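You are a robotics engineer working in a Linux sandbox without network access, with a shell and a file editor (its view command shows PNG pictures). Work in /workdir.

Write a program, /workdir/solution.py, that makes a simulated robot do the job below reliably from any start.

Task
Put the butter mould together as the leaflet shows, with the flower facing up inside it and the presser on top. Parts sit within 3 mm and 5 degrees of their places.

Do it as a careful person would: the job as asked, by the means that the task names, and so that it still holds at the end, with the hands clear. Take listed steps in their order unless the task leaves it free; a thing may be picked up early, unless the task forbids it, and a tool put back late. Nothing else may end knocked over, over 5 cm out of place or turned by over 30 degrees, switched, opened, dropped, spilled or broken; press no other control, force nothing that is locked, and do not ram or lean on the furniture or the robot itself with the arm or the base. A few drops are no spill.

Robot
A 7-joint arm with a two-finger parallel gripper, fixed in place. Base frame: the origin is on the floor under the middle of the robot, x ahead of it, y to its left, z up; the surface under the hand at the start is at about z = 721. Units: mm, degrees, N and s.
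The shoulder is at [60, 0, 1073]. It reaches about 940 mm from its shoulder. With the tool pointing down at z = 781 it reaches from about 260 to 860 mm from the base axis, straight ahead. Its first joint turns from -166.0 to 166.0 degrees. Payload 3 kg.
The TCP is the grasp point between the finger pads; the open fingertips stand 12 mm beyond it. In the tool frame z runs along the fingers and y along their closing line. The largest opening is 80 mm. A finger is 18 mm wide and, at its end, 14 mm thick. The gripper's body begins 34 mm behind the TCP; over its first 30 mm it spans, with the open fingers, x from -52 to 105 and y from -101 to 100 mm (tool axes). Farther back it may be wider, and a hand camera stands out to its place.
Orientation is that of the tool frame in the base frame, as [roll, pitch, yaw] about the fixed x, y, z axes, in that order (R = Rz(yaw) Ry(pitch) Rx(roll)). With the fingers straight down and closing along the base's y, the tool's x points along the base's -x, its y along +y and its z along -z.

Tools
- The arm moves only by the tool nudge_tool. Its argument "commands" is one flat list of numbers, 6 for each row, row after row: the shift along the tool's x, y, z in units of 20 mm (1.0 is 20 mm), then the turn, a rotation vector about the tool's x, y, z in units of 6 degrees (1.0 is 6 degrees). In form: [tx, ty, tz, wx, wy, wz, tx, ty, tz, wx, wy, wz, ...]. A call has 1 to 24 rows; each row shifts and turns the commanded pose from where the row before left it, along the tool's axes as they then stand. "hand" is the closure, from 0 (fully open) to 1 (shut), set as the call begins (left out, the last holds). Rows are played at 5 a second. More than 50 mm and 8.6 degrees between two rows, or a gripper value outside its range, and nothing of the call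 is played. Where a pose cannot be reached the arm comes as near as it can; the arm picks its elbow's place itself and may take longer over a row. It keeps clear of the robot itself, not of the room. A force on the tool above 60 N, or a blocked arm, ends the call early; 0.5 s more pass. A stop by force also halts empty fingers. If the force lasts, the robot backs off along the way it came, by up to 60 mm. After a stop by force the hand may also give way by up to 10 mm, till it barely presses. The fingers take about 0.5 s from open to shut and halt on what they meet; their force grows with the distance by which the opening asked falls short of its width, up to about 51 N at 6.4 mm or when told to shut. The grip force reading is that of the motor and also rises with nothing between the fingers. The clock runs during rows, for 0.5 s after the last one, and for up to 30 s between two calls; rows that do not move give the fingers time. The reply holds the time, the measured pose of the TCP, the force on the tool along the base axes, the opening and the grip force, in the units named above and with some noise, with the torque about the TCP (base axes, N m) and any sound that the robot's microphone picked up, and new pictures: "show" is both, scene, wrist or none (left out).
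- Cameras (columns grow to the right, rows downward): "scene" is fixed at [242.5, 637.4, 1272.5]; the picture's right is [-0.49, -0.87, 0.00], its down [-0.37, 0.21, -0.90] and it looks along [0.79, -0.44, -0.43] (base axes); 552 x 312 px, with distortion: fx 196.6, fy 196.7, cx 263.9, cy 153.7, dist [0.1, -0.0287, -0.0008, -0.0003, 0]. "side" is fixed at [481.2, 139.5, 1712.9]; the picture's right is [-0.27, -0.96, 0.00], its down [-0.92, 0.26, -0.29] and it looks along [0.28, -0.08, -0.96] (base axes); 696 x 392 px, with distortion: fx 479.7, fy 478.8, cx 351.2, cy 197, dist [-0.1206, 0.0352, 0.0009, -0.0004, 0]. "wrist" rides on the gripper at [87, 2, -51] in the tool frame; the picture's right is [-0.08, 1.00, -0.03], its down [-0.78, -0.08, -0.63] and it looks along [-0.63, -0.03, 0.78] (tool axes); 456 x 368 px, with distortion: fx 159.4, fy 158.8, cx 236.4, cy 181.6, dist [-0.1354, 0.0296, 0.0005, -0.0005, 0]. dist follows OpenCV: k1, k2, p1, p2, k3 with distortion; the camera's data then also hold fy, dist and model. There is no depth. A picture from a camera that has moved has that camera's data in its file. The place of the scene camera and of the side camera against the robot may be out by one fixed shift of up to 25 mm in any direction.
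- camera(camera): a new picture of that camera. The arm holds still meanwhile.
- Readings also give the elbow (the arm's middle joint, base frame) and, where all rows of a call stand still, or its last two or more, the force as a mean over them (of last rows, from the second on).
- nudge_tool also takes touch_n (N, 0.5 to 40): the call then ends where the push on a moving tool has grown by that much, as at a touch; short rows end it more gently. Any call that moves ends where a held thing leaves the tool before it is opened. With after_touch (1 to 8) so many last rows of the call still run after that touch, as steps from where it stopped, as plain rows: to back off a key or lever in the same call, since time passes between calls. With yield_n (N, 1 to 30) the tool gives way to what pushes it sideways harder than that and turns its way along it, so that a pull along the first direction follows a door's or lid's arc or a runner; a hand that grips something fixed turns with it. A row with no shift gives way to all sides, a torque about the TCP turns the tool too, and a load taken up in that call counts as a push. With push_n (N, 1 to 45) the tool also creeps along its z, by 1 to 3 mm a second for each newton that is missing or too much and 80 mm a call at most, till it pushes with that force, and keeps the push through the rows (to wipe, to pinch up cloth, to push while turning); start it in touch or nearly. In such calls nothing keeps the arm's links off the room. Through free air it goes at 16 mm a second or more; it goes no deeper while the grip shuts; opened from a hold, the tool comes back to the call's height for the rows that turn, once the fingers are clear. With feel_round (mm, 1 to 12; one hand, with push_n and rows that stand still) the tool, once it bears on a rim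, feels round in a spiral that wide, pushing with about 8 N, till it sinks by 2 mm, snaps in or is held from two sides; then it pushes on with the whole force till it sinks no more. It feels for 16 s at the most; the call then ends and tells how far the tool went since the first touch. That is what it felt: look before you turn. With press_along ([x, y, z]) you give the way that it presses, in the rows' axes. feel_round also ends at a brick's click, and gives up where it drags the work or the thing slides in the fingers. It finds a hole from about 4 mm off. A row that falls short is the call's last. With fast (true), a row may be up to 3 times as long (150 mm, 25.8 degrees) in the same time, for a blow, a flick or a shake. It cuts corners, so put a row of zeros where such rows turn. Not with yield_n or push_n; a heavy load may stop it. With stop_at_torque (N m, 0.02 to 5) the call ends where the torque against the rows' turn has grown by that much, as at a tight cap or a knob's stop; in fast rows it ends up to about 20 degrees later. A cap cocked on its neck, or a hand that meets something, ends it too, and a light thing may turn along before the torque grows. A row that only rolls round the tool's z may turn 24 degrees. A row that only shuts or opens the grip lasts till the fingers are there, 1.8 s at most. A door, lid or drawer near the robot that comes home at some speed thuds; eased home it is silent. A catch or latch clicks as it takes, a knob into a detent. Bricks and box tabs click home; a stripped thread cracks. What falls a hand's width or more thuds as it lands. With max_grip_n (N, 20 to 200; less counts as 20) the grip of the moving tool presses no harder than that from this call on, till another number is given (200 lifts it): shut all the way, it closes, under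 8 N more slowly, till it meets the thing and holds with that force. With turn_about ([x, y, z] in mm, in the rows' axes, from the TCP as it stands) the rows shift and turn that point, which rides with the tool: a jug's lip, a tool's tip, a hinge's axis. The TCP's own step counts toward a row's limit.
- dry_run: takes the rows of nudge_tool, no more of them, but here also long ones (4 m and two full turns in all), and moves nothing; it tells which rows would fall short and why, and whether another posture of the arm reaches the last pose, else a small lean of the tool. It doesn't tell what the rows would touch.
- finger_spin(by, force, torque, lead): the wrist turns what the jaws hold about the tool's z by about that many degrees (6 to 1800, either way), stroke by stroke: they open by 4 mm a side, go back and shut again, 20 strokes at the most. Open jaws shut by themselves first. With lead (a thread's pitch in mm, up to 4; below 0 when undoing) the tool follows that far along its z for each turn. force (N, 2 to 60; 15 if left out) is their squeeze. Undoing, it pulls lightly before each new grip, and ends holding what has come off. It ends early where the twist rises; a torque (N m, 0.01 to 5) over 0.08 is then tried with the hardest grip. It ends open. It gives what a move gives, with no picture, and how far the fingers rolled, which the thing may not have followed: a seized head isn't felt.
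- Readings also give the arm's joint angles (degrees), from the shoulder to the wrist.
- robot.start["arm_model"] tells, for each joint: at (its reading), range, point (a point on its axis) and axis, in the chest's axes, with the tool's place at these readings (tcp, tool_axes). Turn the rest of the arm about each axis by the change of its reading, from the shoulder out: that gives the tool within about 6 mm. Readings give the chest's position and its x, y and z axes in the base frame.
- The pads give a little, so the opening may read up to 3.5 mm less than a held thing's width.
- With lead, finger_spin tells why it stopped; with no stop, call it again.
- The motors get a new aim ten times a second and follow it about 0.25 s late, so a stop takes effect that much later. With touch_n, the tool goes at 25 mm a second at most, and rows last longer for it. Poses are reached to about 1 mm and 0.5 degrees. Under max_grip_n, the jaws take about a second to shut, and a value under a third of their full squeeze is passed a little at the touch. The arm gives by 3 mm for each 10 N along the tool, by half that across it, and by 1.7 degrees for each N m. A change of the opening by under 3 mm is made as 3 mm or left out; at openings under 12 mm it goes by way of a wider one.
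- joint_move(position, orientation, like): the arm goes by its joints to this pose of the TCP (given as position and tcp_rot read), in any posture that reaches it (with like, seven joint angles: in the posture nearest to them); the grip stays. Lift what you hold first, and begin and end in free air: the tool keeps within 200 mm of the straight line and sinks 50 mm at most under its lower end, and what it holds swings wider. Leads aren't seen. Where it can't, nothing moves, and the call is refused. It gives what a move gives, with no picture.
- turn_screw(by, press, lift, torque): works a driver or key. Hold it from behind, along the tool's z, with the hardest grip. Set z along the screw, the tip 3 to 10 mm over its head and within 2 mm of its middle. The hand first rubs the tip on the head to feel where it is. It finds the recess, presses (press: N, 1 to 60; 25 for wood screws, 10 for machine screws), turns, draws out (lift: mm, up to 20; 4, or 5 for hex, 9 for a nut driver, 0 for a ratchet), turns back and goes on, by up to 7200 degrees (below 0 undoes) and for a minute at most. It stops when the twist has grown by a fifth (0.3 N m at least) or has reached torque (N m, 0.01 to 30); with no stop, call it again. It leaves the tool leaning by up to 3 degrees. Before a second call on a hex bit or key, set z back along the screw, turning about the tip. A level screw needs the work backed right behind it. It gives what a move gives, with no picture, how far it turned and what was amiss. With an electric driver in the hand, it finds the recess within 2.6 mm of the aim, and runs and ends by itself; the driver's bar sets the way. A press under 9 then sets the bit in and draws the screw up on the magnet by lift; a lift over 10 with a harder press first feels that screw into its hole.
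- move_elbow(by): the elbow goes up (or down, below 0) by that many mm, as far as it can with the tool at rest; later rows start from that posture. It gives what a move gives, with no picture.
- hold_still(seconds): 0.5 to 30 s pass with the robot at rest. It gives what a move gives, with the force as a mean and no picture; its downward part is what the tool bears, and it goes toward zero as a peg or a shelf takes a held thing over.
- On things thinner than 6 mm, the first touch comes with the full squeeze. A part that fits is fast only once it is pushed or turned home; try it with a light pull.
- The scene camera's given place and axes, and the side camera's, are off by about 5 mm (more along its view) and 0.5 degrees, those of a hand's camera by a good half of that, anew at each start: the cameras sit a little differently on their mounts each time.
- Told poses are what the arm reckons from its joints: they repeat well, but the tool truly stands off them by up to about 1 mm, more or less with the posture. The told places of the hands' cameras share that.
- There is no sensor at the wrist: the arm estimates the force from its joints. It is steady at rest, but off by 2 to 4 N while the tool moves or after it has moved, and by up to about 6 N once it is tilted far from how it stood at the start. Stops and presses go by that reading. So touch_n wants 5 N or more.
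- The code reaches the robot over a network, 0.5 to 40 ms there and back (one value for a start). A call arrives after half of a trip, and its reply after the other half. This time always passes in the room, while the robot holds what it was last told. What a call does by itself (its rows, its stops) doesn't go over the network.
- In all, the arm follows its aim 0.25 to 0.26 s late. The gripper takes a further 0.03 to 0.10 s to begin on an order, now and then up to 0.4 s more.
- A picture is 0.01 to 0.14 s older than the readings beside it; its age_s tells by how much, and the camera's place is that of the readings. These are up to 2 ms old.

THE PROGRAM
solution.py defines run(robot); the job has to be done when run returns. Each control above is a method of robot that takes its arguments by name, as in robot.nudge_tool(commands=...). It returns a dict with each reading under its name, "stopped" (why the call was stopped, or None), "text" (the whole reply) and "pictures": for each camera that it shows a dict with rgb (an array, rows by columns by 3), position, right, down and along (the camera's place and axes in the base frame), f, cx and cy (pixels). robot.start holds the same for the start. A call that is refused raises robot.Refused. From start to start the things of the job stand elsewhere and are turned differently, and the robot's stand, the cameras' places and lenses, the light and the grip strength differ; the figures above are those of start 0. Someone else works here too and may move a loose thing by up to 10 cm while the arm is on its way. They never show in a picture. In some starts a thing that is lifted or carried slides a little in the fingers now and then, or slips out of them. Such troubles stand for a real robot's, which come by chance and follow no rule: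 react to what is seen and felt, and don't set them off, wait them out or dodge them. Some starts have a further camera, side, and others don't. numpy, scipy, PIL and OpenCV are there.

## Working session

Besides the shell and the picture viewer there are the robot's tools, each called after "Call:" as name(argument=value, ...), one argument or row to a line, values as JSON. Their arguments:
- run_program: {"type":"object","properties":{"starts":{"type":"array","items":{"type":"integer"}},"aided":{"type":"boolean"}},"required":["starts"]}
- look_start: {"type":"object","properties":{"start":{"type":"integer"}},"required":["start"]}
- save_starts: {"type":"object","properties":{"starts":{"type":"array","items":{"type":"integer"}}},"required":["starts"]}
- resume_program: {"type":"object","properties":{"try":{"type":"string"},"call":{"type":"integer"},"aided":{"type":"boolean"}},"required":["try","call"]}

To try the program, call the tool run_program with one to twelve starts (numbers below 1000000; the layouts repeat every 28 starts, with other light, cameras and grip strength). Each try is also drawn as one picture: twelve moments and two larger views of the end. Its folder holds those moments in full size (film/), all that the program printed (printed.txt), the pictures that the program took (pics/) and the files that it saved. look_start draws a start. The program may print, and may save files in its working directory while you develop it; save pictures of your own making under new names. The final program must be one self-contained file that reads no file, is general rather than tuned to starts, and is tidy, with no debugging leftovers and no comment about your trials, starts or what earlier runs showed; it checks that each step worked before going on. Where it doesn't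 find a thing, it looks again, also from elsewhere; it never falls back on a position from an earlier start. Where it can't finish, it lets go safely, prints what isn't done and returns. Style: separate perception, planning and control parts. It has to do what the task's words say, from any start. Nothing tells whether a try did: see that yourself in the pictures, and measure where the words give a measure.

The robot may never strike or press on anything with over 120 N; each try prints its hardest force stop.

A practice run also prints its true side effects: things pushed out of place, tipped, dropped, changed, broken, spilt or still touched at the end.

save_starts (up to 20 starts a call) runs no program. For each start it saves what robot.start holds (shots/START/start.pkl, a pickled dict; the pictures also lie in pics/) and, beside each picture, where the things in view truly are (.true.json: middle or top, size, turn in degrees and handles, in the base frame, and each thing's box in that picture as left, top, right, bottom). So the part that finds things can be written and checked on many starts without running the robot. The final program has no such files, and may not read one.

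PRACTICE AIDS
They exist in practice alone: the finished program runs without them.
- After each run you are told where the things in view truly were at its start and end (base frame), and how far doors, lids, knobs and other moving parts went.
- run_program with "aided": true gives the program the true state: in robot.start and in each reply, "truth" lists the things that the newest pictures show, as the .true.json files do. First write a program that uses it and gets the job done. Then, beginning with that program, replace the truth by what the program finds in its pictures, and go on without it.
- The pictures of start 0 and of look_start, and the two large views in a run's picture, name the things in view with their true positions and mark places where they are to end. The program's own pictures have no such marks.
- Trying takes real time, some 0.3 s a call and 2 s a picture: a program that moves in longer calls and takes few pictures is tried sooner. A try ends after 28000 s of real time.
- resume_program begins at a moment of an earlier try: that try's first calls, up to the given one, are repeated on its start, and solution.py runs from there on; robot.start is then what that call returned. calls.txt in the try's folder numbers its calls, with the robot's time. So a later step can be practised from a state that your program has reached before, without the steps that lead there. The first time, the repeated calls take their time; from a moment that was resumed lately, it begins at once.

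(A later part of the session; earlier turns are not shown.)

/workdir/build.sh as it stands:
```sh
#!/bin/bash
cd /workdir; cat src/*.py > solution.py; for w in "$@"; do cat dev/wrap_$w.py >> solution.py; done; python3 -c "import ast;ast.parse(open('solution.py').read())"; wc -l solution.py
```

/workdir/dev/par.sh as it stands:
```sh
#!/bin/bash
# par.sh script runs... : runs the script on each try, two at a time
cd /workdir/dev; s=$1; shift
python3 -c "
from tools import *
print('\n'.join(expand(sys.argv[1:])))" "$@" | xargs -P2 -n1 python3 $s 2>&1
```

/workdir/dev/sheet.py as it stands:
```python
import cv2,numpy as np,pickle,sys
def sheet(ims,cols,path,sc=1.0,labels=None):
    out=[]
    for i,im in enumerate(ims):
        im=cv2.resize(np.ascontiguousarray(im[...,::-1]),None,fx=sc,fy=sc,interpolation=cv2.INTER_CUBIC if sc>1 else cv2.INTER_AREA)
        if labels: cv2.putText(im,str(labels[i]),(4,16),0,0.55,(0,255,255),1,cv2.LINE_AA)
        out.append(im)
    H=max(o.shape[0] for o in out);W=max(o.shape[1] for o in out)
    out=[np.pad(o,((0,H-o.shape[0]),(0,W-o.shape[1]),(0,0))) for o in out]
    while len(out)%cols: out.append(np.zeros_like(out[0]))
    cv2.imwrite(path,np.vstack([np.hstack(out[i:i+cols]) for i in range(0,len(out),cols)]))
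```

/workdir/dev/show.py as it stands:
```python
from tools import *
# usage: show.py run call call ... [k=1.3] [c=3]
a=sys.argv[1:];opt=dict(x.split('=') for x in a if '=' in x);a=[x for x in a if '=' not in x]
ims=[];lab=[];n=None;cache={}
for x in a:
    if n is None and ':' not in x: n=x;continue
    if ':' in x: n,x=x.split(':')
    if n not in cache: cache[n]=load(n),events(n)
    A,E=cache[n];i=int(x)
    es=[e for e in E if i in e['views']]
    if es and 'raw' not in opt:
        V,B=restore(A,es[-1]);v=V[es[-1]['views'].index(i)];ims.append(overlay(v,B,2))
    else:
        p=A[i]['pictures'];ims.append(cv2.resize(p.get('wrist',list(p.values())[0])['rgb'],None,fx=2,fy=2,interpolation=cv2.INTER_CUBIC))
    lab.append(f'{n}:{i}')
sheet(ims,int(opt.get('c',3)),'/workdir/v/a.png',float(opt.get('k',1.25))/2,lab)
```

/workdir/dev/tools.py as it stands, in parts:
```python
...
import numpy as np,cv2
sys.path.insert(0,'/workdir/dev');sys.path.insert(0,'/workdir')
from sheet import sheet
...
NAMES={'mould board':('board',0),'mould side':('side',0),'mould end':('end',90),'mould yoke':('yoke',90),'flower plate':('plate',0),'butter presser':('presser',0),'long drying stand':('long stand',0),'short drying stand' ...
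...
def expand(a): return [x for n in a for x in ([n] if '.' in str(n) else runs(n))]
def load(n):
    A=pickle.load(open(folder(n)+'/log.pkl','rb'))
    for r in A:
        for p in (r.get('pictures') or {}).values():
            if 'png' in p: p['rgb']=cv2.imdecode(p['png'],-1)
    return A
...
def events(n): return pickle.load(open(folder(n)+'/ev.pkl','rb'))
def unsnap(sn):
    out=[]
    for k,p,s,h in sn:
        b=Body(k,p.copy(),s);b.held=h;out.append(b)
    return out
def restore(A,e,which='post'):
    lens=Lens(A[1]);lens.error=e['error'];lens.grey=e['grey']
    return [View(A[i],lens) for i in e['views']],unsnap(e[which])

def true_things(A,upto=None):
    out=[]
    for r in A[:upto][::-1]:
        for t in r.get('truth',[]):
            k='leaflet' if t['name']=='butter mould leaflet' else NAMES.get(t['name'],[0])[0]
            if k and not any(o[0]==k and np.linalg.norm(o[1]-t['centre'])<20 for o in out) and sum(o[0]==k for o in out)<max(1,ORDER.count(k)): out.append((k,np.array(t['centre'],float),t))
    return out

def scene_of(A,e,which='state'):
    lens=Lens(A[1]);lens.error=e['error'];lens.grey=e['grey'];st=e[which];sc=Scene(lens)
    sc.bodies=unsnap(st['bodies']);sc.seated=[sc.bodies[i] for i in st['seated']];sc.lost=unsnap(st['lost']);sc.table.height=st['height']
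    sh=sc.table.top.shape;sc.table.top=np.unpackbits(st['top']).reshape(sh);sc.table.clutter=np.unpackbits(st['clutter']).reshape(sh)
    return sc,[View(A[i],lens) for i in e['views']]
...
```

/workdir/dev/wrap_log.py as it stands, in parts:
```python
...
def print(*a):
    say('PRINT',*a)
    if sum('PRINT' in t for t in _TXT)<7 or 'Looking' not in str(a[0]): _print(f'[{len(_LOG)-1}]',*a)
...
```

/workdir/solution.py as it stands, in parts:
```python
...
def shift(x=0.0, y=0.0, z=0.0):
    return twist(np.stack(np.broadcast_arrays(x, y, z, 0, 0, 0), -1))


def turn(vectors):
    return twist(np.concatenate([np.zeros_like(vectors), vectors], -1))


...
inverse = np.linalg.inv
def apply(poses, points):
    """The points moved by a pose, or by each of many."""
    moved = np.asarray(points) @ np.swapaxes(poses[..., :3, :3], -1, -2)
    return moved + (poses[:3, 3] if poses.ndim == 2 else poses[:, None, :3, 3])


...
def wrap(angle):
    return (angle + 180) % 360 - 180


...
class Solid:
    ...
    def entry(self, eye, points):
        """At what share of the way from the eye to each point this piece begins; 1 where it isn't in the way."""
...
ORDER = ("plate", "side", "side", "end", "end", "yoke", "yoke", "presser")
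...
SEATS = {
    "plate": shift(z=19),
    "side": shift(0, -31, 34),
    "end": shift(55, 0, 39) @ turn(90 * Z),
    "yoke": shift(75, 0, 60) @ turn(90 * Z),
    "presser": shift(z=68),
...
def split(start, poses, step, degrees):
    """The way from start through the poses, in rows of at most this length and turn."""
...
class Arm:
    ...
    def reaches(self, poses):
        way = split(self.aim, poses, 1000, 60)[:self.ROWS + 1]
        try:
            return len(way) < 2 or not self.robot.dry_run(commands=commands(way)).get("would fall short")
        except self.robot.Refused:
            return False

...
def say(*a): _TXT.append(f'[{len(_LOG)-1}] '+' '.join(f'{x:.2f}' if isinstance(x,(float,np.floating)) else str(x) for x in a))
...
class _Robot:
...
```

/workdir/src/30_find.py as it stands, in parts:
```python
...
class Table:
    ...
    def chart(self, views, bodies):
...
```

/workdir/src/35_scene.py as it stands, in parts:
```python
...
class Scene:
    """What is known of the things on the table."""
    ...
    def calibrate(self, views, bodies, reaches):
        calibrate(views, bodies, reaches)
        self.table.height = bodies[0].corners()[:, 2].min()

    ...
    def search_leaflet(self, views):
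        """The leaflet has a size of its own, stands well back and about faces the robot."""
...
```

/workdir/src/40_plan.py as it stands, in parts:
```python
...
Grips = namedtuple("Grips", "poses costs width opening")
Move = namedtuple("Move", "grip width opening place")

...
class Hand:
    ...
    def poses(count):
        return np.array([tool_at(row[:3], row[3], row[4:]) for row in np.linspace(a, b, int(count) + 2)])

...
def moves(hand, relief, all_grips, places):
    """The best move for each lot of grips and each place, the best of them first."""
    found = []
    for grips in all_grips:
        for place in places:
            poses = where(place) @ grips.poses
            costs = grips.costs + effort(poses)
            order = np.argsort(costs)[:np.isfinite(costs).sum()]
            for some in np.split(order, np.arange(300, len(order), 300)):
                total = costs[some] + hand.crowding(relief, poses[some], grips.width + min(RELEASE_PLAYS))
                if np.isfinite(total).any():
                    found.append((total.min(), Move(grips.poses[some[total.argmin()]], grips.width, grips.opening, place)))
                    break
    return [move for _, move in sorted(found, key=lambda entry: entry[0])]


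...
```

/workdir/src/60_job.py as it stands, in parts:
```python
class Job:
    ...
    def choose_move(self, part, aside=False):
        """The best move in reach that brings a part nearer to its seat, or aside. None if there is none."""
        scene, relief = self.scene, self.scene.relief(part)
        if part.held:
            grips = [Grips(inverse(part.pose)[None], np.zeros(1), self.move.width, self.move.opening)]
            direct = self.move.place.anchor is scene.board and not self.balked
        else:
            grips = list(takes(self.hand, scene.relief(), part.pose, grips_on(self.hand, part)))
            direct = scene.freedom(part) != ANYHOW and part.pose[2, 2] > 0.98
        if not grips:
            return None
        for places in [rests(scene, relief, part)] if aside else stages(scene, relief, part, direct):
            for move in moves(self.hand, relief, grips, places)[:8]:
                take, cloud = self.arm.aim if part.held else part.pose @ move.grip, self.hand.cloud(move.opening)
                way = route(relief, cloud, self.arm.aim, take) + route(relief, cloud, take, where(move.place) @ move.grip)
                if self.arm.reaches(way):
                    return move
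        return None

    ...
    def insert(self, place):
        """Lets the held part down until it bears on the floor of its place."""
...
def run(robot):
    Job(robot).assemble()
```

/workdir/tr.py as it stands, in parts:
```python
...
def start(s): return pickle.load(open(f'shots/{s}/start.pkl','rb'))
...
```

```bash
cd /workdir && sed -i 's/self.table.height = bodies\[0\].corners/self.table.height = self.board.corners/' src/35_scene.py && ./build.sh log && cd dev && cat > leaf.py <<'E'
from tools import *
for n in expand(sys.argv[1:]):
    A,E=load(n),events(n);e=[e for e in E if e['what']=='survey']
    if not e: continue
    e=dict(e[0])
    if 'state' in e: sc,V=scene_of(A,e)
    else:
        _,B,err,grey,td=pickle.load(open(f'/tmp/det_{n}.pkl','rb'));e['error']=err;e['grey']=grey;V,_=restore(A,e);sc=Scene(V[0].lens);sc.bodies=unsnap(B);sc.table.height=td['height']
    sc.table.chart(V[:3],[]);sc.bodies=[sc.board]
    b=sc.search_leaflet(V[:6]);t=[o for o in true_things(A) if o[0]=='leaflet']
    c=t[0][1] if t else b.middle
    print(n,b and (b.middle-c).round(),b and b.size,'best',max(q for q,_ in sc.found[1:]).round(2),'wrong',max([q for q,x in sc.found[1:] if np.linalg.norm(x.middle-c)>80],default=0),flush=True)
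E
timeout 560 ./par.sh leaf.py 7 8 9
```

```text
1777 solution.py
7.3 [ 6. -2.  6.] 1.1 best 0.57 wrong 0
7.1 [8. 0. 6.] 1.1 best 0.58 wrong 0
7.5 [1. 1. 2.] 1.0 best 0.62 wrong 0
7.4 [1. 2. 3.] 1.15 best 0.66 wrong 0
7.7 [-2.  4.  2.] 1.15 best 0.65 wrong 0
7.9 [0. 5. 3.] 1.05 best 0.67 wrong 0
8.8 [ 2. -2. -1.] 1.05 best 0.63 wrong 0
8.10 [7. 1. 4.] 1.0 best 0.59 wrong 0
8.11 [1. 0. 3.] 1.1 best 0.58 wrong 0
8.12 [3. 1. 3.] 1.15 best 0.64 wrong 0
8.13 [ 4. -1.  3.] 1.1 best 0.58 wrong 0
8.14 [ 2. -3.  3.] 1.0 best 0.56 wrong 0
8.15 [ 6. -2.  5.] 1.05 best 0.55 wrong 0
8.16 [-2. -0. -1.] 1.05 best 0.59 wrong 0
8.17 [ 3. -2.  4.] 1.15 best 0.64 wrong 0
8.18 [8. 5. 6.] 1.15 best 0.56 wrong 0
8.19 [ 1. -1.  1.] 1.05 best 0.61 wrong 0
9.2 [1. 1. 2.] 1.05 best 0.67 wrong 0
9.6 [9. 4. 5.] 1.05 best 0.61 wrong 0
9.15 [ 7. -4.  5.] 1.05 best 0.55 wrong 0
```

Call:
run_program(
  starts=[2,6,12,15,9,10],
  aided=true,
)

```text
start 2: the program ran to its end; ended at 350 s after 153 calls; force stops 0; side effects: none; picture: runs/010_start2/film.png
truly, at the start (base frame, mm): mould board middle [665.0, 139.0, 735.0], turned -80.0 degrees; mould side middle [729.0, 334.0, 761.0], turned -167.0 degrees; mould end middle [835.0, -54.0, 757.0], turned 91.0 degrees; mould yoke middle [827.0, 212.0, 745.0], turned 167.0 degrees; mould side middle [717.0, 388.0, 761.0], turned 13.0 degrees; mould end middle [836.0, -110.0, 757.0], turned 91.0 degrees; mould yoke middle [687.0, -36.0, 745.0], turned -176.0 degrees; flower plate middle [889.0, 164.0, 733.0], turned 111.0 degrees; butter presser middle [820.0, 65.0, 763.0], turned 84.0 degrees
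truly, at the end (base frame, mm): mould board middle [664.0, 139.0, 735.0], turned -80.0 degrees; mould side middle [636.0, 135.0, 767.0], turned -80.0 degrees; mould end middle [655.0, 190.0, 771.0], turned -80.0 degrees; mould yoke middle [676.0, 71.0, 791.0], turned -80.0 degrees; mould side middle [692.0, 145.0, 767.0], turned 100.0 degrees; mould end middle [673.0, 89.0, 771.0], turned -80.0 degrees; mould yoke middle [653.0, 209.0, 791.0], turned 100.0 degrees; flower plate middle [664.0, 139.0, 753.0], turned -80.0 degrees; butter presser middle [664.0, 140.0, 798.0], turned 100.0 degrees; short drying stand middle [835.0, -81.0, 733.0], turned -88.0 degrees; long drying stand middle [723.0, 361.0, 733.0], turned 13.0 degrees; butter mould leaflet middle [1070.0, 77.0, 856.0], turned -87.0 degrees
calls 154 cpu 48

start 6: the program ran to its end; ended at 327 s after 127 calls; force stops 0; side effects: none; picture: runs/010_start6/film.png
truly, at the start (base frame, mm): mould board middle [555.0, 349.0, 740.0], turned -158.0 degrees; mould side middle [609.0, 541.0, 767.0], turned -137.0 degrees; mould end middle [816.0, 214.0, 762.0], turned 69.0 degrees; mould yoke middle [589.0, 222.0, 749.0], turned -92.0 degrees; mould side middle [569.0, 584.0, 767.0], turned 43.0 degrees; mould end middle [796.0, 159.0, 762.0], turned 69.0 degrees; mould yoke middle [530.0, 156.0, 749.0], turned 84.0 degrees; flower plate middle [827.0, 426.0, 737.0], turned -108.0 degrees; butter presser middle [753.0, 326.0, 769.0], turned 86.0 degrees; stoneware butter crock middle [658.0, -140.0, 776.0], turned -115.0 degrees
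truly, at the end (base frame, mm): mould board middle [555.0, 349.0, 740.0], turned -158.0 degrees; mould side middle [567.0, 320.0, 773.0], turned 22.0 degrees; mould end middle [506.0, 328.0, 778.0], turned 22.0 degrees; mould yoke middle [487.0, 320.0, 799.0], turned 22.0 degrees; mould side middle [543.0, 377.0, 773.0], turned -157.0 degrees; mould end middle [605.0, 369.0, 778.0], turned 22.0 degrees; mould yoke middle [623.0, 377.0, 799.0], turned -158.0 degrees; flower plate middle [556.0, 349.0, 758.0], turned 23.0 degrees; butter presser middle [556.0, 349.0, 806.0], turned -157.0 degrees; short drying stand middle [806.0, 187.0, 738.0], turned -111.0 degrees; long drying stand middle [589.0, 562.0, 738.0], turned 43.0 degrees; butter mould leaflet middle [999.0, 282.0, 856.0], turned -97.0 degrees
[19] Looking again, as the plate is not where it was.
calls 128 cpu 51

start 12: the program ran to its end; ended at 371 s after 161 calls; force stops 0; side effects: none; picture: runs/010_start12/film.png
truly, at the start (base frame, mm): mould board middle [645.0, 24.0, 737.0], turned -131.0 degrees; mould side middle [658.0, 195.0, 763.0], turned 170.0 degrees; mould end middle [826.0, -118.0, 758.0], turned 117.0 degrees; mould yoke middle [866.0, -285.0, 746.0], turned 0.0 degrees; mould side middle [668.0, 251.0, 763.0], turned -10.0 degrees; mould end middle [852.0, -168.0, 758.0], turned 117.0 degrees; mould yoke middle [562.0, -248.0, 746.0], turned 31.0 degrees; flower plate middle [886.0, 135.0, 734.0], turned -62.0 degrees; butter presser middle [809.0, 46.0, 765.0], turned 48.0 degrees; long drying stand middle [663.0, 223.0, 735.0], turned -10.0 degrees
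truly, at the end (base frame, mm): mould board middle [645.0, 24.0, 737.0], turned -130.0 degrees; mould side middle [668.0, 5.0, 769.0], turned 50.0 degrees; mould end middle [612.0, -15.0, 773.0], turned -130.0 degrees; mould yoke middle [600.0, -29.0, 793.0], turned 50.0 degrees; mould side middle [623.0, 43.0, 769.0], turned -130.0 degrees; mould end middle [680.0, 63.0, 773.0], turned -130.0 degrees; mould yoke middle [692.0, 79.0, 793.0], turned -130.0 degrees; flower plate middle [646.0, 23.0, 755.0], turned -130.0 degrees; butter presser middle [646.0, 24.0, 801.0], turned 50.0 degrees; short drying stand middle [839.0, -143.0, 735.0], turned -63.0 degrees; long drying stand middle [663.0, 223.0, 735.0], turned -10.0 degrees
[119] Looking again, as the yoke doesn't go in.
calls 162 cpu 51

start 15: the program ran to its end; ended at 287 s after 124 calls; force stops 0; side effects: none; picture: runs/010_start15/film.png
truly, at the start (base frame, mm): mould board middle [619.0, 149.0, 726.0], turned 164.0 degrees; mould side middle [607.0, 325.0, 753.0], turned 177.0 degrees; mould end middle [772.0, -2.0, 748.0], turned 92.0 degrees; mould yoke middle [687.0, -38.0, 735.0], turned 168.0 degrees; mould side middle [609.0, 384.0, 753.0], turned -3.0 degrees; mould end middle [774.0, -60.0, 748.0], turned 92.0 degrees; mould yoke middle [578.0, -18.0, 735.0], turned 109.0 degrees; flower plate middle [791.0, 359.0, 723.0], turned -96.0 degrees; butter presser middle [793.0, 149.0, 755.0], turned -120.0 degrees; long drying stand middle [608.0, 354.0, 724.0], turned -3.0 degrees
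truly, at the end (base frame, mm): mould board middle [619.0, 151.0, 726.0], turned 164.0 degrees; mould side middle [628.0, 180.0, 759.0], turned 164.0 degrees; mould end middle [671.0, 136.0, 764.0], turned 163.0 degrees; mould yoke middle [690.0, 131.0, 784.0], turned 163.0 degrees; mould side middle [611.0, 122.0, 759.0], turned -16.0 degrees; mould end middle [568.0, 166.0, 764.0], turned 164.0 degrees; mould yoke middle [550.0, 172.0, 784.0], turned 164.0 degrees; flower plate middle [620.0, 152.0, 744.0], turned -16.0 degrees; butter presser middle [619.0, 151.0, 792.0], turned 164.0 degrees; short drying stand middle [773.0, -31.0, 724.0], turned -88.0 degrees; long drying stand middle [608.0, 355.0, 724.0], turned -3.0 degrees; butter mould leaflet middle [996.0, 82.0, 843.0], turned -93.0 degrees; stoneware butter crock middle [683.0, -348.0, 765.0], turned -35.0 degrees; stoneware butter crock middle [955.0, -224.0, 785.0], turned -139.0 degrees
calls 125 cpu 40

start 9: the program ran to its end; ended at 271 s after 118 calls; force stops 0; side effects: none; picture: runs/010_start9/film.png
truly, at the start (base frame, mm): mould board middle [497.0, 539.0, 738.0], turned 2.0 degrees; mould side middle [400.0, 661.0, 766.0], turned -147.0 degrees; mould end middle [685.0, 494.0, 761.0], turned 115.0 degrees; mould yoke middle [570.0, 325.0, 748.0], turned 173.0 degrees; mould side middle [367.0, 711.0, 766.0], turned 33.0 degrees; mould end middle [710.0, 440.0, 761.0], turned 115.0 degrees; mould yoke middle [799.0, 305.0, 748.0], turned 61.0 degrees; flower plate middle [224.0, 751.0, 735.0], turned -20.0 degrees; butter presser middle [576.0, 208.0, 768.0], turned 40.0 degrees
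truly, at the end (base frame, mm): mould board middle [497.0, 541.0, 738.0], turned 1.0 degrees; mould side middle [497.0, 572.0, 772.0], turned -179.0 degrees; mould end middle [552.0, 543.0, 777.0], turned -179.0 degrees; mould yoke middle [422.0, 539.0, 798.0], turned -179.0 degrees; mould side middle [498.0, 510.0, 772.0], turned 1.0 degrees; mould end middle [442.0, 540.0, 777.0], turned -178.0 degrees; mould yoke middle [572.0, 543.0, 798.0], turned -179.0 degrees; flower plate middle [498.0, 542.0, 757.0], turned 1.0 degrees; butter presser middle [497.0, 541.0, 806.0], turned -178.0 degrees; long drying stand middle [382.0, 688.0, 736.0], turned 33.0 degrees; short drying stand middle [697.0, 467.0, 736.0], turned -65.0 degrees; butter mould leaflet middle [718.0, 809.0, 857.0], turned -49.0 degrees
calls 119 cpu 41

start 10: the program ran to its end; ended at 299 s after 126 calls; force stops 0; side effects: none; picture: runs/010_start10/film.png
truly, at the start (base frame, mm): mould board middle [570.0, 112.0, 733.0], turned -170.0 degrees; mould side middle [617.0, 307.0, 760.0], turned -177.0 degrees; mould end middle [754.0, -37.0, 755.0], turned 114.0 degrees; mould yoke middle [587.0, -53.0, 742.0], turned -174.0 degrees; mould side middle [614.0, 365.0, 760.0], turned 3.0 degrees; mould end middle [777.0, -90.0, 755.0], turned 114.0 degrees; mould yoke middle [836.0, 34.0, 742.0], turned -167.0 degrees; flower plate middle [756.0, 180.0, 730.0], turned -135.0 degrees; butter presser middle [755.0, 77.0, 762.0], turned -178.0 degrees; long drying stand middle [615.0, 336.0, 731.0], turned 3.0 degrees; stoneware butter crock middle [670.0, 612.0, 783.0], turned -101.0 degrees
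truly, at the end (base frame, mm): mould board middle [570.0, 112.0, 733.0], turned -170.0 degrees; mould side middle [565.0, 142.0, 765.0], turned -170.0 degrees; mould end middle [622.0, 122.0, 770.0], turned -169.0 degrees; mould yoke middle [642.0, 125.0, 790.0], turned -169.0 degrees; mould side middle [576.0, 83.0, 765.0], turned 10.0 degrees; mould end middle [518.0, 103.0, 770.0], turned -170.0 degrees; mould yoke middle [499.0, 100.0, 790.0], turned 11.0 degrees; flower plate middle [570.0, 113.0, 751.0], turned -170.0 degrees; butter presser middle [570.0, 112.0, 798.0], turned -170.0 degrees; short drying stand middle [765.0, -64.0, 731.0], turned -66.0 degrees; long drying stand middle [615.0, 336.0, 731.0], turned 3.0 degrees; butter mould leaflet middle [969.0, 180.0, 845.0], turned -90.0 degrees
[91] Looking again, as something is in the way to the yoke.
calls 127 cpu 43
```

```bash
cd /workdir/runs; grep -h "MOVE\|PRINT\|let go" 010_start2/say.txt | cut -c1-210 | head -14; echo; awk -F'[][]' '$2>=98 && $2<=146' 010_start12/say.txt | grep -v "track.* 4 0" | sed 's/stopped in row/r/;s/the force on the tool changed//' | cut -c1-200; echo; awk -F'[][]' '$2>=87 && $2<=101' 010_start10/say.txt | grep -v "track.* 4 0" | cut -c1-200
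```

```text
[11] NOMOVE plate [889. 164. 732.] [ 0. -0.  1.] cpu 0.28
[12] MOVE yoke [827. 211. 745.] up [ 0. -0.  1.] grip [-13.   0.   8.] [ 0. -1.  0.] lean 20 20 open 33 [688.  26.  46.  97.] [460.  19.  39. -20.] to None [0. 0. 1.] cpu 1.13
[21]   let go yoke [216.2 197.4 -46.5  -0.    0.   10.5] [ -8.  31.  -8. 128. -12.  39. -25.]
[23] NOMOVE plate [889. 164. 732.] [ 0. -0.  1.] cpu 0.21
[32] MOVE plate [782. 191. 732.] up [ 0. -0.  1.] grip [0. 0. 6.] [ 0. -1.  0.] lean 0 0 open 65 [671.   0.  48.  84.] [543.   0.  30. -87.] to board [ 0. -0.  1.] cpu 0.48
[43]   let go plate [-0.   0.2 -0.1  0.   0.  -0.1] [ -4.  43.  16. 108. -21.  32. -73.]
[46] MOVE side [729. 334. 761.] up [0. 0. 1.] grip [ 0.  0. 18.] [ 0. -1.  0.] lean 0 0 open 31 [665.   0.  50.  14.] [510.   0.  29. -86.] to board [ 0. -0.  1.] cpu 0.94
[55]   let go side [ 0.1 -0.3 -0.  -0.1 -0.1  0.2] [ -6.  36.  18. 116. -21.  30. -73.]
[58] MOVE side [716. 388. 761.] up [-0.  0.  1.] grip [ 0.  0. 18.] [0. 1. 0.] lean 1 0 open 31 [680.   1.  53.  18.] [566.   0.  35. -87.] to board [-0.  0.  1.] cpu 1.03
[67]   let go side [-0.1 -0.5 -0.2 -0.1  0.  -0.2] [ -5.  43.  19. 103. -21.  37. -74.]
[70] MOVE end [835. -54. 757.] up [0. 0. 1.] grip [-1.  0. 21.] [0. 1. 0.] lean 5 5 open 29 [678.   1.  47.  -6.] [ 559.    1.   41. -173.] to board [-0.  0.  1.] cpu 0.83
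[80]   let go end [-0.3 -0.5 -0.5 -0.1 -0.3 -0.2] [ -14.   46.   34.  103.  -33.   47. -152.]
[83] MOVE end [ 836. -110.  757.] up [-0.  0.  1.] grip [ 0.  0. 14.] [ 0. -1. -0.] lean 5 5 open 29 [686.   1.  48. -10.] [ 554.    0.   40. -181.] to board [ 0. -0.  1.] cpu 0.84
[94]   let go end [-0.4 -0.1 -0.5  0.1  0.1 -0.1] [ -21.   44.   32.  105.  -32.   45. -162.]

[98]   track yoke  1 0.79 [-0.2  0.7  0.   0.  -0.   0.3]
[101]   track board  1 0.79 [-0.3  0.4  0.  -0.   0.  -0.1]
[102]   track board  1 0.77 [-0.   0.2  0.  -0.   0.  -0. ]
[104]   stop r 6:  by as much a [586.8, -20.3, 824.1] [1.1, 0.5, 0.0] 12.70
[105]   track board  1 0.79 [ 0.1 -0.1  0.  -0.  -0.   0.1]
[107]   stop r 7:  by as much a [586.9, -20.4, 824.0] [-0.1, 0.0, 2.4] 12.70
[108]   track board  1 0.79 [-0.  0.  0. -0. -0. -0.]
[110]   stop r 7:  by as much a [587.7, -19.4, 824.1] [0.0, 0.5, 2.3] 12.70
[111]   track board  1 0.77 [-0.2 -0.1  0.  -0.  -0.   0. ]
[113]   stop r 7:  by as much a [586.7, -21.1, 823.7] [2.1, 0.6, 0.3] 12.60
[114]   track board  1 0.80 [-0.  -0.1  0.  -0.  -0.  -0. ]
[116]   stop r 7:  by as much a [587.6, -22.0, 823.8] [-0.1, 0.3, 3.7] 12.60
[117]   track board  1 0.79 [ 0.6  0.3  0.  -0.  -0.  -0.1]
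[119]   stop r 7:  by as much a [586.4, -19.4, 823.6] [0.7, -0.7, 2.3] 12.50
[119] PRINT Looking again, as the yoke doesn't go in.
[124]   search presser [810.  47. 766.] [-0. -0.  1.] [0.85 0.74 0.47 0.4 ]
[124] UPDATE todo 2 missing [] cpu 4.09
[125] MOVE yoke [-10.  -4.  23.] up [ 0.3  0.2 -0.9] grip [-16.  -2.  20.] [-0.07  0.97  0.24] lean 0 21 open 33 [ 514.    0.   43. -171.] [ 475.   27.   40. -105.] to None [0. 0. 1.] cpu 0.40
[130]   stop r 3:  by as much a [469.4, -296.7, 766.9] [0.8, 0.1, 2.7] 12.30
[130]   let go yoke [  75.4 -272.1  -46.9    0.2   -0.1   80.5] [ -24.   32.  -15.  124.   38.   44. -112.]
[132]   track yoke  1 0.81 [0.3 6.3 0.1 0.  0.  3.1]
[133] MOVE yoke [ 476. -280.  747.] up [-0.  0.  1.] grip [ 2.  0. 22.] [0. 1. 0.] lean 10 10 open 33 [439.  24.  24. -54.] [486.   9.  40.  29.] to board [0. 0. 1.] cpu 0.96
[134]   track yoke  1 0.90 [ 1.   1.  -0.  -0.   0.   0.5]
[136]   track yoke  1 0.75 [ 0.   0.4 -0.  -0.   0.   0.5]
[139]   track board  1 0.84 [-0.  -0.2 -0.  -0.   0.   0.2]
[140]   track board  1 0.85 [-0.1  0.3  0.  -0.   0.   0. ]
[142]   stop r 9:  by as much a [601.9, -30.8, 815.7] [-0.6, -1.0, 0.7] 12.10
[142]   let go yoke [ 0.8  0.1 -0.3  0.   0.   0.2] [ 23.  30. -27. 121.  29.  44.  15.]
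[144]   track board  1 0.88 [ 0.1  0.1  0.  -0.   0.  -0. ]
[144]   track yoke  1 0.85 [ 0.4  0.6  0.  -0.1 -0.  -0. ]
[145] MOVE presser [810.  47. 766.] up [-0. -0.  1.] grip [ 0.  0. 23.] [1. 0. 0.] lean 0 0 open 46 [ 668.    0.   51. -135.] [ 500.    0.   32. -137.] to board [-0.  0.  1.] cpu 0.47

[87]   track board  1 0.85 [ 0.1 -0.2 -0.  -0.  -0.   0.1]
[87]   track yoke  1 0.88 [ 0.5  0.1  0.1 -0.  -0.1 -0.5]
[88] MOVE yoke [835.  34. 743.] up [0. 0. 1.] grip [-1. -0. 24.] [-0.01  1.    0.07] lean 6 6 open 33 [679.   6.  47.  84.] [382.  12.  26. -99.] to board [-0.  0.  1.] cpu 0.60
[89]   track yoke  1 0.82 [-0.1  0.8 -0.   0.  -0.  -0.5]
[91]   stop stopped in row 14: the force on the tool changed by as much  [836.4, 35.4, 773.6] [0.6, -0.2, 1.1] 33.30
[91] PRINT Looking again, as something is in the way to the yoke.
[96] UPDATE todo 2 missing [] cpu 1.35
[97] MOVE yoke [836.  34. 743.] up [0. 0. 1.] grip [-1. -0. 24.] [-0.01  1.    0.07] lean 6 6 open 33 [680.   6.  47.  85.] [382.  12.  26. -99.] to board [-0.  0.  1.] cpu 0.63
[99]   track yoke  1 0.86 [ 0.   0.3 -0.   0.  -0.  -0.2]
[101]   track yoke  1 0.81 [-0.2  0.4  0.  -0.   0.   0.4]
```

```bash
cd /workdir && cat > dev/wrap_drop.py <<'E'

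# ---- development wrapper: lets parts fall on purpose, to practise the recovery
_DROP=DROP_KINDS
_get=_Robot.__getattr__
def _dropper(s,n):
    f=_get(s,n)
    if n!='nudge_tool': return f
    def g(**k):
        job=_JOB[0] if _JOB else None;c=list(k['commands']);rows=len(c)//6
        if job and job.part and job.part.kind in _DROP and rows>=7 and 'touch_n' not in k:
            rng=np.random.default_rng(int(abs(sum(s.start['position'])*1000+s.start['pictures']['wrist']['f']*100))+len(_LOG))
            _DROP.remove(job.part.kind);cut=int(rng.integers(2,rows-3));say('PRINT DROP',job.part.kind,cut,rows)
            r=f(commands=c[:6*cut]);r=f(commands=c[6*cut:6*cut+18],hand=max(0,1-(r['finger_gap']+14)/80))
            r=dict(f(commands=[0]*12,hand=1));r['stopped']='the held thing left the tool';return r
        return f(**k)
    return g
_Robot.__getattr__=_dropper
E
cat > drop.sh <<'E'
#!/bin/bash
cd /workdir; ./build.sh log drop; sed -i "s/DROP_KINDS/'$*'.split()/" solution.py
E
chmod +x drop.sh
cat > dev/chk.py <<'E'
from tools import *
for n in expand(sys.argv[1:]):
    A=load(n);T=[]
    for r in A[::-1][:4]:
        for t in r.get('truth',[]):
            if t['name'] in NAMES and not any(o['name']==t['name'] and np.linalg.norm(np.subtract(o['centre'],t['centre']))<15 for o in T): T.append(t)
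    b=[t for t in T if t['name']=='mould board']
    if not b: print(n,'no truth');continue
    b=b[0];s=b['size'][0]/230;B=shift(*b['centre'])@turn(b['yaw']*Z);out=[];cnt=0
    for t in T:
        k,a=NAMES[t['name']]
        if k not in ORDER: continue
        cnt+=1;p=apply(inverse(B),np.array(t['centre'],float));d=np.abs(p)-np.abs(SEATS[k][:3,3])*s;y=wrap(t['yaw']-b['yaw'])
        y=wrap(y+(180 if p[1]>0 else 0)) if k=='side' else wrap(2*y)/2
        if np.linalg.norm(d)>1.8 or abs(y)>2 or t['tilt']>2: out.append(f"{k} {d.round(1)} yaw {y:.0f} tilt {t['tilt']}")
    print(n,cnt,'parts',*out or ['ok'])
E
python3 - <<'E'
import sys;sys.path.insert(0,'/workdir/dev');from sub import *
sub('src/40_plan.py',('"grip width opening place")','"grip width opening place cost")'),
('''                    found.append((total.min(), Move(grips.poses[some[total.argmin()]], grips.width, grips.opening, place)))
                    break
    return [move for _, move in sorted(found, key=lambda entry: entry[0])]''','''                    found.append(Move(grips.poses[some[total.argmin()]], grips.width, grips.opening, place, total.min()))
                    break
    return sorted(found, key=lambda move: move.cost)


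def is_sure(part, move):
    """A part turns unforeseeably in a skew grip, so from there it goes to the table if it can stand on that."""
    skew = part.kind in ("plate", "yoke") and np.abs(move.grip[:3, 1]).max() < np.cos(np.radians(6))
    return move.place.anchor is None or not skew'''))
sub('src/60_job.py',("if self.arm.reaches(way):","if is_sure(part, move) and self.arm.reaches(way):"))
E
cd dev; python3 chk.py 10; ../drop.sh yoke presser plate
```

```text
10.2 8 parts yoke [1.4 1.3 0.4] yaw 0 tilt 0
10.6 8 parts ok
10.9 8 parts ok
10.10 8 parts ok
10.12 8 parts end [ 0.5  1.7 -0.8] yaw 0 tilt 0 yoke [ 1.6  0.7 -0.6] yaw 0 tilt 0
10.15 8 parts ok
1800 solution.py
```

Call:
run_program(
  starts=[20,21,22,24],
  aided=true,
)

```text
start 20: the program ran to its end; ended at 823 s after 332 calls; force stops 0; side effects: none; picture: runs/011_start20/film.png
truly, at the start (base frame, mm): mould board middle [603.0, 119.0, 728.0], turned -173.0 degrees; mould side middle [763.0, 266.0, 756.0], turned 155.0 degrees; mould end middle [833.0, -81.0, 751.0], turned 95.0 degrees; mould yoke middle [746.0, -237.0, 738.0], turned 94.0 degrees; mould side middle [789.0, 320.0, 756.0], turned -25.0 degrees; mould end middle [838.0, -141.0, 751.0], turned 95.0 degrees; mould yoke middle [521.0, -210.0, 738.0], turned 41.0 degrees; flower plate middle [634.0, -96.0, 725.0], turned 166.0 degrees; butter presser middle [785.0, 99.0, 758.0], turned -96.0 degrees
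truly, at the end (base frame, mm): mould board middle [603.0, 120.0, 728.0], turned -174.0 degrees; mould side middle [606.0, 89.0, 762.0], turned 6.0 degrees; mould end middle [657.0, 126.0, 767.0], turned -174.0 degrees; mould yoke middle [528.0, 112.0, 788.0], turned -174.0 degrees; mould side middle [599.0, 151.0, 762.0], turned -174.0 degrees; mould end middle [548.0, 114.0, 767.0], turned -174.0 degrees; mould yoke middle [677.0, 128.0, 788.0], turned 6.0 degrees; flower plate middle [603.0, 120.0, 747.0], turned -174.0 degrees; butter presser middle [602.0, 121.0, 796.0], turned 6.0 degrees; short drying stand middle [835.0, -110.0, 726.0], turned -84.0 degrees; long drying stand middle [777.0, 294.0, 726.0], turned -25.0 degrees; butter mould leaflet middle [1031.0, 36.0, 845.0], turned -93.0 degrees
[20] Looking again, as the plate has slipped out of the fingers.
[97] Looking again, as the yoke has slipped out of the fingers.
[105] Looking again, as the side is not where it was.
[148] Looking again, as the yoke is not where it was.
calls 333 cpu 119

start 21: the program ran to its end; ended at 789 s after 204 calls; force stops 0; side effects: none; picture: runs/011_start21/film.png
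truly, at the start (base frame, mm): mould board middle [599.0, 11.0, 738.0], turned -101.0 degrees; mould side middle [683.0, 206.0, 765.0], turned 158.0 degrees; mould end middle [746.0, -58.0, 760.0], turned 55.0 degrees; mould yoke middle [528.0, -271.0, 747.0], turned -138.0 degrees; mould side middle [705.0, 260.0, 765.0], turned -22.0 degrees; mould end middle [713.0, -105.0, 760.0], turned 55.0 degrees; mould yoke middle [670.0, -230.0, 747.0], turned 134.0 degrees; flower plate middle [854.0, 51.0, 735.0], turned 56.0 degrees; butter presser middle [855.0, -69.0, 766.0], turned -8.0 degrees
truly, at the end (base frame, mm): mould board middle [599.0, 11.0, 738.0], turned -101.0 degrees; mould side middle [570.0, 18.0, 770.0], turned -101.0 degrees; mould end middle [746.0, -58.0, 760.0], turned 55.0 degrees; mould yoke middle [528.0, -271.0, 747.0], turned -138.0 degrees; mould side middle [628.0, 6.0, 770.0], turned 79.0 degrees; mould end middle [713.0, -105.0, 760.0], turned 55.0 degrees; mould yoke middle [670.0, -230.0, 747.0], turned 134.0 degrees; flower plate middle [599.0, 11.0, 756.0], turned 79.0 degrees; butter presser middle [855.0, -69.0, 766.0], turned -8.0 degrees; short drying stand middle [729.0, -81.0, 736.0], turned -125.0 degrees; long drying stand middle [694.0, 233.0, 736.0], turned -22.0 degrees
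[11] Looking again, as there is no way to take the plate.
[18] Looking again, as the plate is not where it was.
[25] Looking again, as the plate is not where it was.
[33] Looking again, as the plate is not where it was.
[46] Looking again, as the plate is not where it was.
[54] Looking again, as the presser is not where it was.
[204] Not done: end, end, yoke, yoke, presser
calls 205 cpu 277

start 22: the program ran to its end; ended at 432 s after 181 calls; force stops 0; side effects: none; picture: runs/011_start22/film.png
truly, at the start (base frame, mm): mould board middle [590.0, 13.0, 730.0], turned 157.0 degrees; mould side middle [624.0, 234.0, 758.0], turned -146.0 degrees; mould end middle [775.0, -55.0, 753.0], turned 107.0 degrees; mould yoke middle [788.0, -271.0, 740.0], turned -98.0 degrees; mould side middle [590.0, 283.0, 758.0], turned 34.0 degrees; mould end middle [793.0, -112.0, 753.0], turned 107.0 degrees; mould yoke middle [539.0, -138.0, 740.0], turned -161.0 degrees; flower plate middle [783.0, 160.0, 727.0], turned -110.0 degrees; butter presser middle [663.0, -172.0, 760.0], turned -10.0 degrees; long drying stand middle [607.0, 258.0, 728.0], turned 34.0 degrees
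truly, at the end (base frame, mm): mould board middle [590.0, 13.0, 730.0], turned 157.0 degrees; mould side middle [602.0, 42.0, 764.0], turned 157.0 degrees; mould end middle [641.0, -9.0, 769.0], turned 157.0 degrees; mould yoke middle [522.0, 43.0, 790.0], turned -23.0 degrees; mould side middle [578.0, -15.0, 764.0], turned -23.0 degrees; mould end middle [539.0, 35.0, 769.0], turned 157.0 degrees; mould yoke middle [659.0, -16.0, 790.0], turned -23.0 degrees; flower plate middle [591.0, 14.0, 749.0], turned 157.0 degrees; butter presser middle [590.0, 14.0, 798.0], turned 157.0 degrees; long drying stand middle [607.0, 258.0, 728.0], turned 34.0 degrees; short drying stand middle [784.0, -84.0, 728.0], turned -73.0 degrees; butter mould leaflet middle [1001.0, -91.0, 841.0], turned -96.0 degrees
[20] Looking again, as the plate has slipped out of the fingers.
[96] Looking again, as the yoke has slipped out of the fingers.
[147] Looking again, as the presser has slipped out of the fingers.
calls 182 cpu 69

start 24: the program ran to its end; ended at 736 s after 253 calls; force stops 0; side effects: none; picture: runs/011_start24/film.png
truly, at the start (base frame, mm): mould board middle [586.0, 95.0, 724.0], turned 71.0 degrees; mould side middle [544.0, 306.0, 750.0], turned -143.0 degrees; mould end middle [738.0, -40.0, 746.0], turned 125.0 degrees; mould yoke middle [609.0, -92.0, 733.0], turned -60.0 degrees; mould side middle [510.0, 352.0, 750.0], turned 37.0 degrees; mould end middle [770.0, -86.0, 746.0], turned 125.0 degrees; mould yoke middle [568.0, -172.0, 733.0], turned -90.0 degrees; flower plate middle [781.0, 254.0, 721.0], turned -143.0 degrees; butter presser middle [797.0, 104.0, 752.0], turned 19.0 degrees; short drying stand middle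 [754.0, -63.0, 722.0], turned -55.0 degrees
truly, at the end (base frame, mm): mould board middle [586.0, 95.0, 724.0], turned 71.0 degrees; mould side middle [558.0, 105.0, 756.0], turned -109.0 degrees; mould end middle [768.0, -50.0, 748.0], turned 126.0 degrees; mould yoke middle [609.0, -92.0, 733.0], turned -60.0 degrees; mould side middle [614.0, 85.0, 756.0], turned 71.0 degrees; mould end middle [772.0, -89.0, 746.0], turned 125.0 degrees; mould yoke middle [568.0, -172.0, 733.0], turned -90.0 degrees; flower plate middle [586.0, 94.0, 742.0], turned -109.0 degrees; butter presser middle [797.0, 104.0, 752.0], turned 19.0 degrees; short drying stand middle [754.0, -63.0, 722.0], turned -55.0 degrees; stoneware butter crock middle [1007.0, -218.0, 777.0], turned -137.0 degrees; butter mould leaflet middle [990.0, 155.0, 855.0], turned -84.0 degrees; stoneware butter crock middle [723.0, -393.0, 763.0], turned -110.0 degrees
[20] Looking again, as the plate has slipped out of the fingers.
[51] Looking again, as the side is not where it was.
[63] Looking again, as the side has slipped out of the fingers.
[76] Looking again, as the side has slipped out of the fingers.
[101] Looking again, as the end has slipped out of the fingers.
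[253] Not done: end, end, yoke, yoke, presser
calls 254 cpu 112
```

```bash
cd /workdir; cat > dev/s.sh <<'E'
#!/bin/bash
# s.sh run.start from to [pattern]
f=$(printf "/workdir/runs/%03d_start%s/say.txt" ${1%.*} ${1#*.})
awk -F'[][]' -v a=$2 -v b=$3 '$2>=a && $2<=b' $f | grep "${4:-.}" | sed 's/stop stopped in row/stop r/;s/the force on the tool changed by as much *a*//;s/\. / /g;s/\.\]/]/g;s/  */ /g;s/-0 /0 /g;s/ cpu.*//' | cut -c1-190
E
chmod +x dev/s.sh; dev/s.sh 11.21 0 33 "CAL\|MOVE\|PRINT\|search\|UPDATE\| 1 0\."; cd dev; python3 show.py 11.21 2 3 4 5 6 7 k=1.2
```

```text
[4] search board [601 10 732] [0 0 1] [0.82 0.82]
[11] search long stand [695 233 736] [0 0 1] [0.76 0.76]
[11] search side [684 207 765] [0 0.02 1 ] [0.87 0.86]
[11] search side [705 260 765] [ 0 -0.01 1 ] [0.87]
[11] search short stand None None [0.38 0.18]
[11] search end [869 68 733] [0 1 0] [0.66 0.6 0.59 0.51]
[11] search end [829 45 755] [0 0 1] [0.62 0.53 0.53 0.42]
[11] search presser None None [0.53 0.44 0.39 0.34]
[11] search plate [960 198 751] [0 1 0] [0.58 0.55 0.55 0.54]
[11] search yoke None None [0.47 0.4 0.27 0.25]
[11] search yoke None None [0.47 0.4 0.27 0.25]
[11] UPDATE todo 8 missing ['leaflet', 'short stand', 'presser', 'yoke', 'yoke']
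[11] CAL [ 1.17 2.02 -4.29 -0.03 0.1 -0.09] 0.96 727.95 [257.2 257.2] ['leaflet', 'short stand', 'presser', 'yoke', 'yoke']
[11] NOMOVE plate [960 198 751] [0 1 0]
[11] NOMOVE end [869 68 733] [0 1 0]
[11] PRINT Looking again, as there is no way to take the plate.
[16] search short stand None None [0.2 0.15]
[16] search end [718 195 822] [-0.04 -0.09 0.99] [0.71 0.58 0.58 0.51]
[16] search end [851 77 756] [ 0 -0.01 1 ] [0.58 0.58 0.58 0.56]
[16] search presser [854 52 771] [0 0 1] [0.58 0.57 0.3 0.27]
[16] search plate [977 131 942] [ 0.35 0.64 -0.69] [0.57 0.5 0.45 0.35]
[16] search yoke None None [0.29 0.29 0.22 0.22]
[16] search yoke None None [0.29 0.29 0.22 0.22]
[16] UPDATE todo 8 missing ['short stand', 'yoke', 'yoke']
[17] MOVE plate [977 131 942] up [ 0.3 0.6 -0.7] grip [-14 0 -13] [0 -1 0] lean 49 85 open 66 [ 712 37 25 -105] [506 79 88 16] to None [-1 0 0]
[18] track plate 1 0.29 [-20.1 8.5 -7.5 -7.7 8 10.4]
[18] PRINT Looking again, as the plate is not where it was.
[23] search short stand None None [0.31 0.25]
[23] search end None None [0.51 0.49 0.48 0.47]
[23] search presser None None [0.55 0.54 0.51 0.5 ]
[23] search plate [855 51 736] [0 0 1] [0.85 0.85 0.66 0.56]
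[23] search yoke None None [0.33 0.27 0.16 0.16]
[23] search yoke None None [0.33 0.27 0.16 0.16]
[23] UPDATE todo 8 missing ['short stand', 'end', 'presser', 'yoke', 'yoke']
[23] NOMOVE plate [855 51 736] [0 0 1]
[25] track plate 1 0.30 [ -9.7 -13.3 0 0 0 -0.9]
[25] PRINT Looking again, as the plate is not where it was.
[30] search short stand None None [0.18 0.16]
[30] search end [ 684 -218 755] [0 0 1] [0.75 0.7 0.63 0.61]
[30] search presser [880 113 767] [ 0 0 1] [0.55 0.48 0.48 0.43]
[30] search plate [ 497 -304 736] [0 0 1] [0.77 0.74 0.74 0.74]
[30] search yoke [ 532 -268 748] [0 0 1] [0.87 0.67 0.65 0.61]
[30] search yoke [ 704 -198 777] [ 1 0 -0] [0.66 0.63 0.61 0.58]
[30] UPDATE todo 8 missing ['short stand']
[31] MOVE plate [ 497 -304 736] up [0 0 1] grip [-40 0 15] [ 0.01 -1 -0.07] lean 11 11 open 55 [ 523 3 17 -166] [475 26 25 -50] to board [0 0 1]
[33] track plate 1 0.16 [-2.6 22.6 0.1 0 0 -3.5]
[33] PRINT Looking again, as the plate is not where it was.
```

View /workdir/v/a.png

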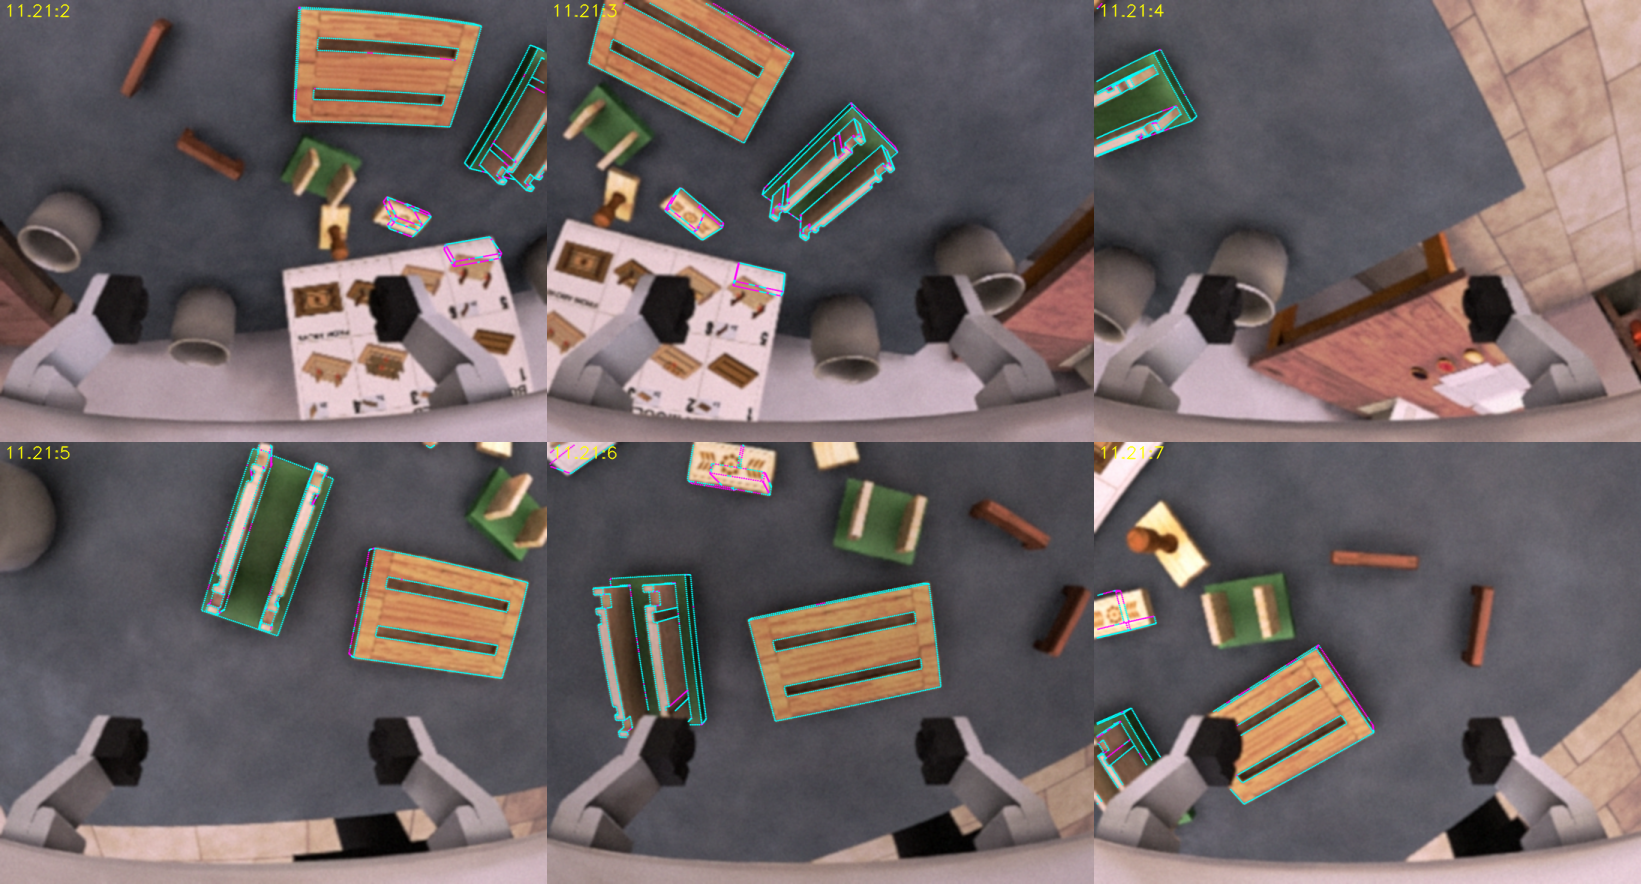

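```bash
cd /workdir/dev; cat > ch.py <<'E'
from tools import *
ims=[];lab=[]
for n in expand(sys.argv[1:]):
    A,E=load(n),events(n);e=[e for e in E if e['what']=='survey']
    if not e: continue
    e=dict(e[0])
    if 'state' in e: sc,V=scene_of(A,e)
    else:
        _,B,err,grey,td=pickle.load(open(f'/tmp/det_{n}.pkl','rb'));e['error']=err;e['grey']=grey;V,_=restore(A,e);sc=Scene(V[0].lens);sc.bodies=unsnap(B);sc.table.height=td['height']
    for v,b in ((V[:3],[]),(V,sc.bodies)):
        t=sc.table;t.chart(v,b);ims.append(np.dstack([t.clutter*160,t.top*70,t.bare*160]).astype(np.uint8)[::-1,::-1].copy());lab.append(n)
sheet(ims,8 if len(ims)>8 else 4,'/workdir/v/a.png',.55 if len(ims)>8 else 1,lab)
E
python3 ch.py 11 10 8
```

```text
(no output)
```

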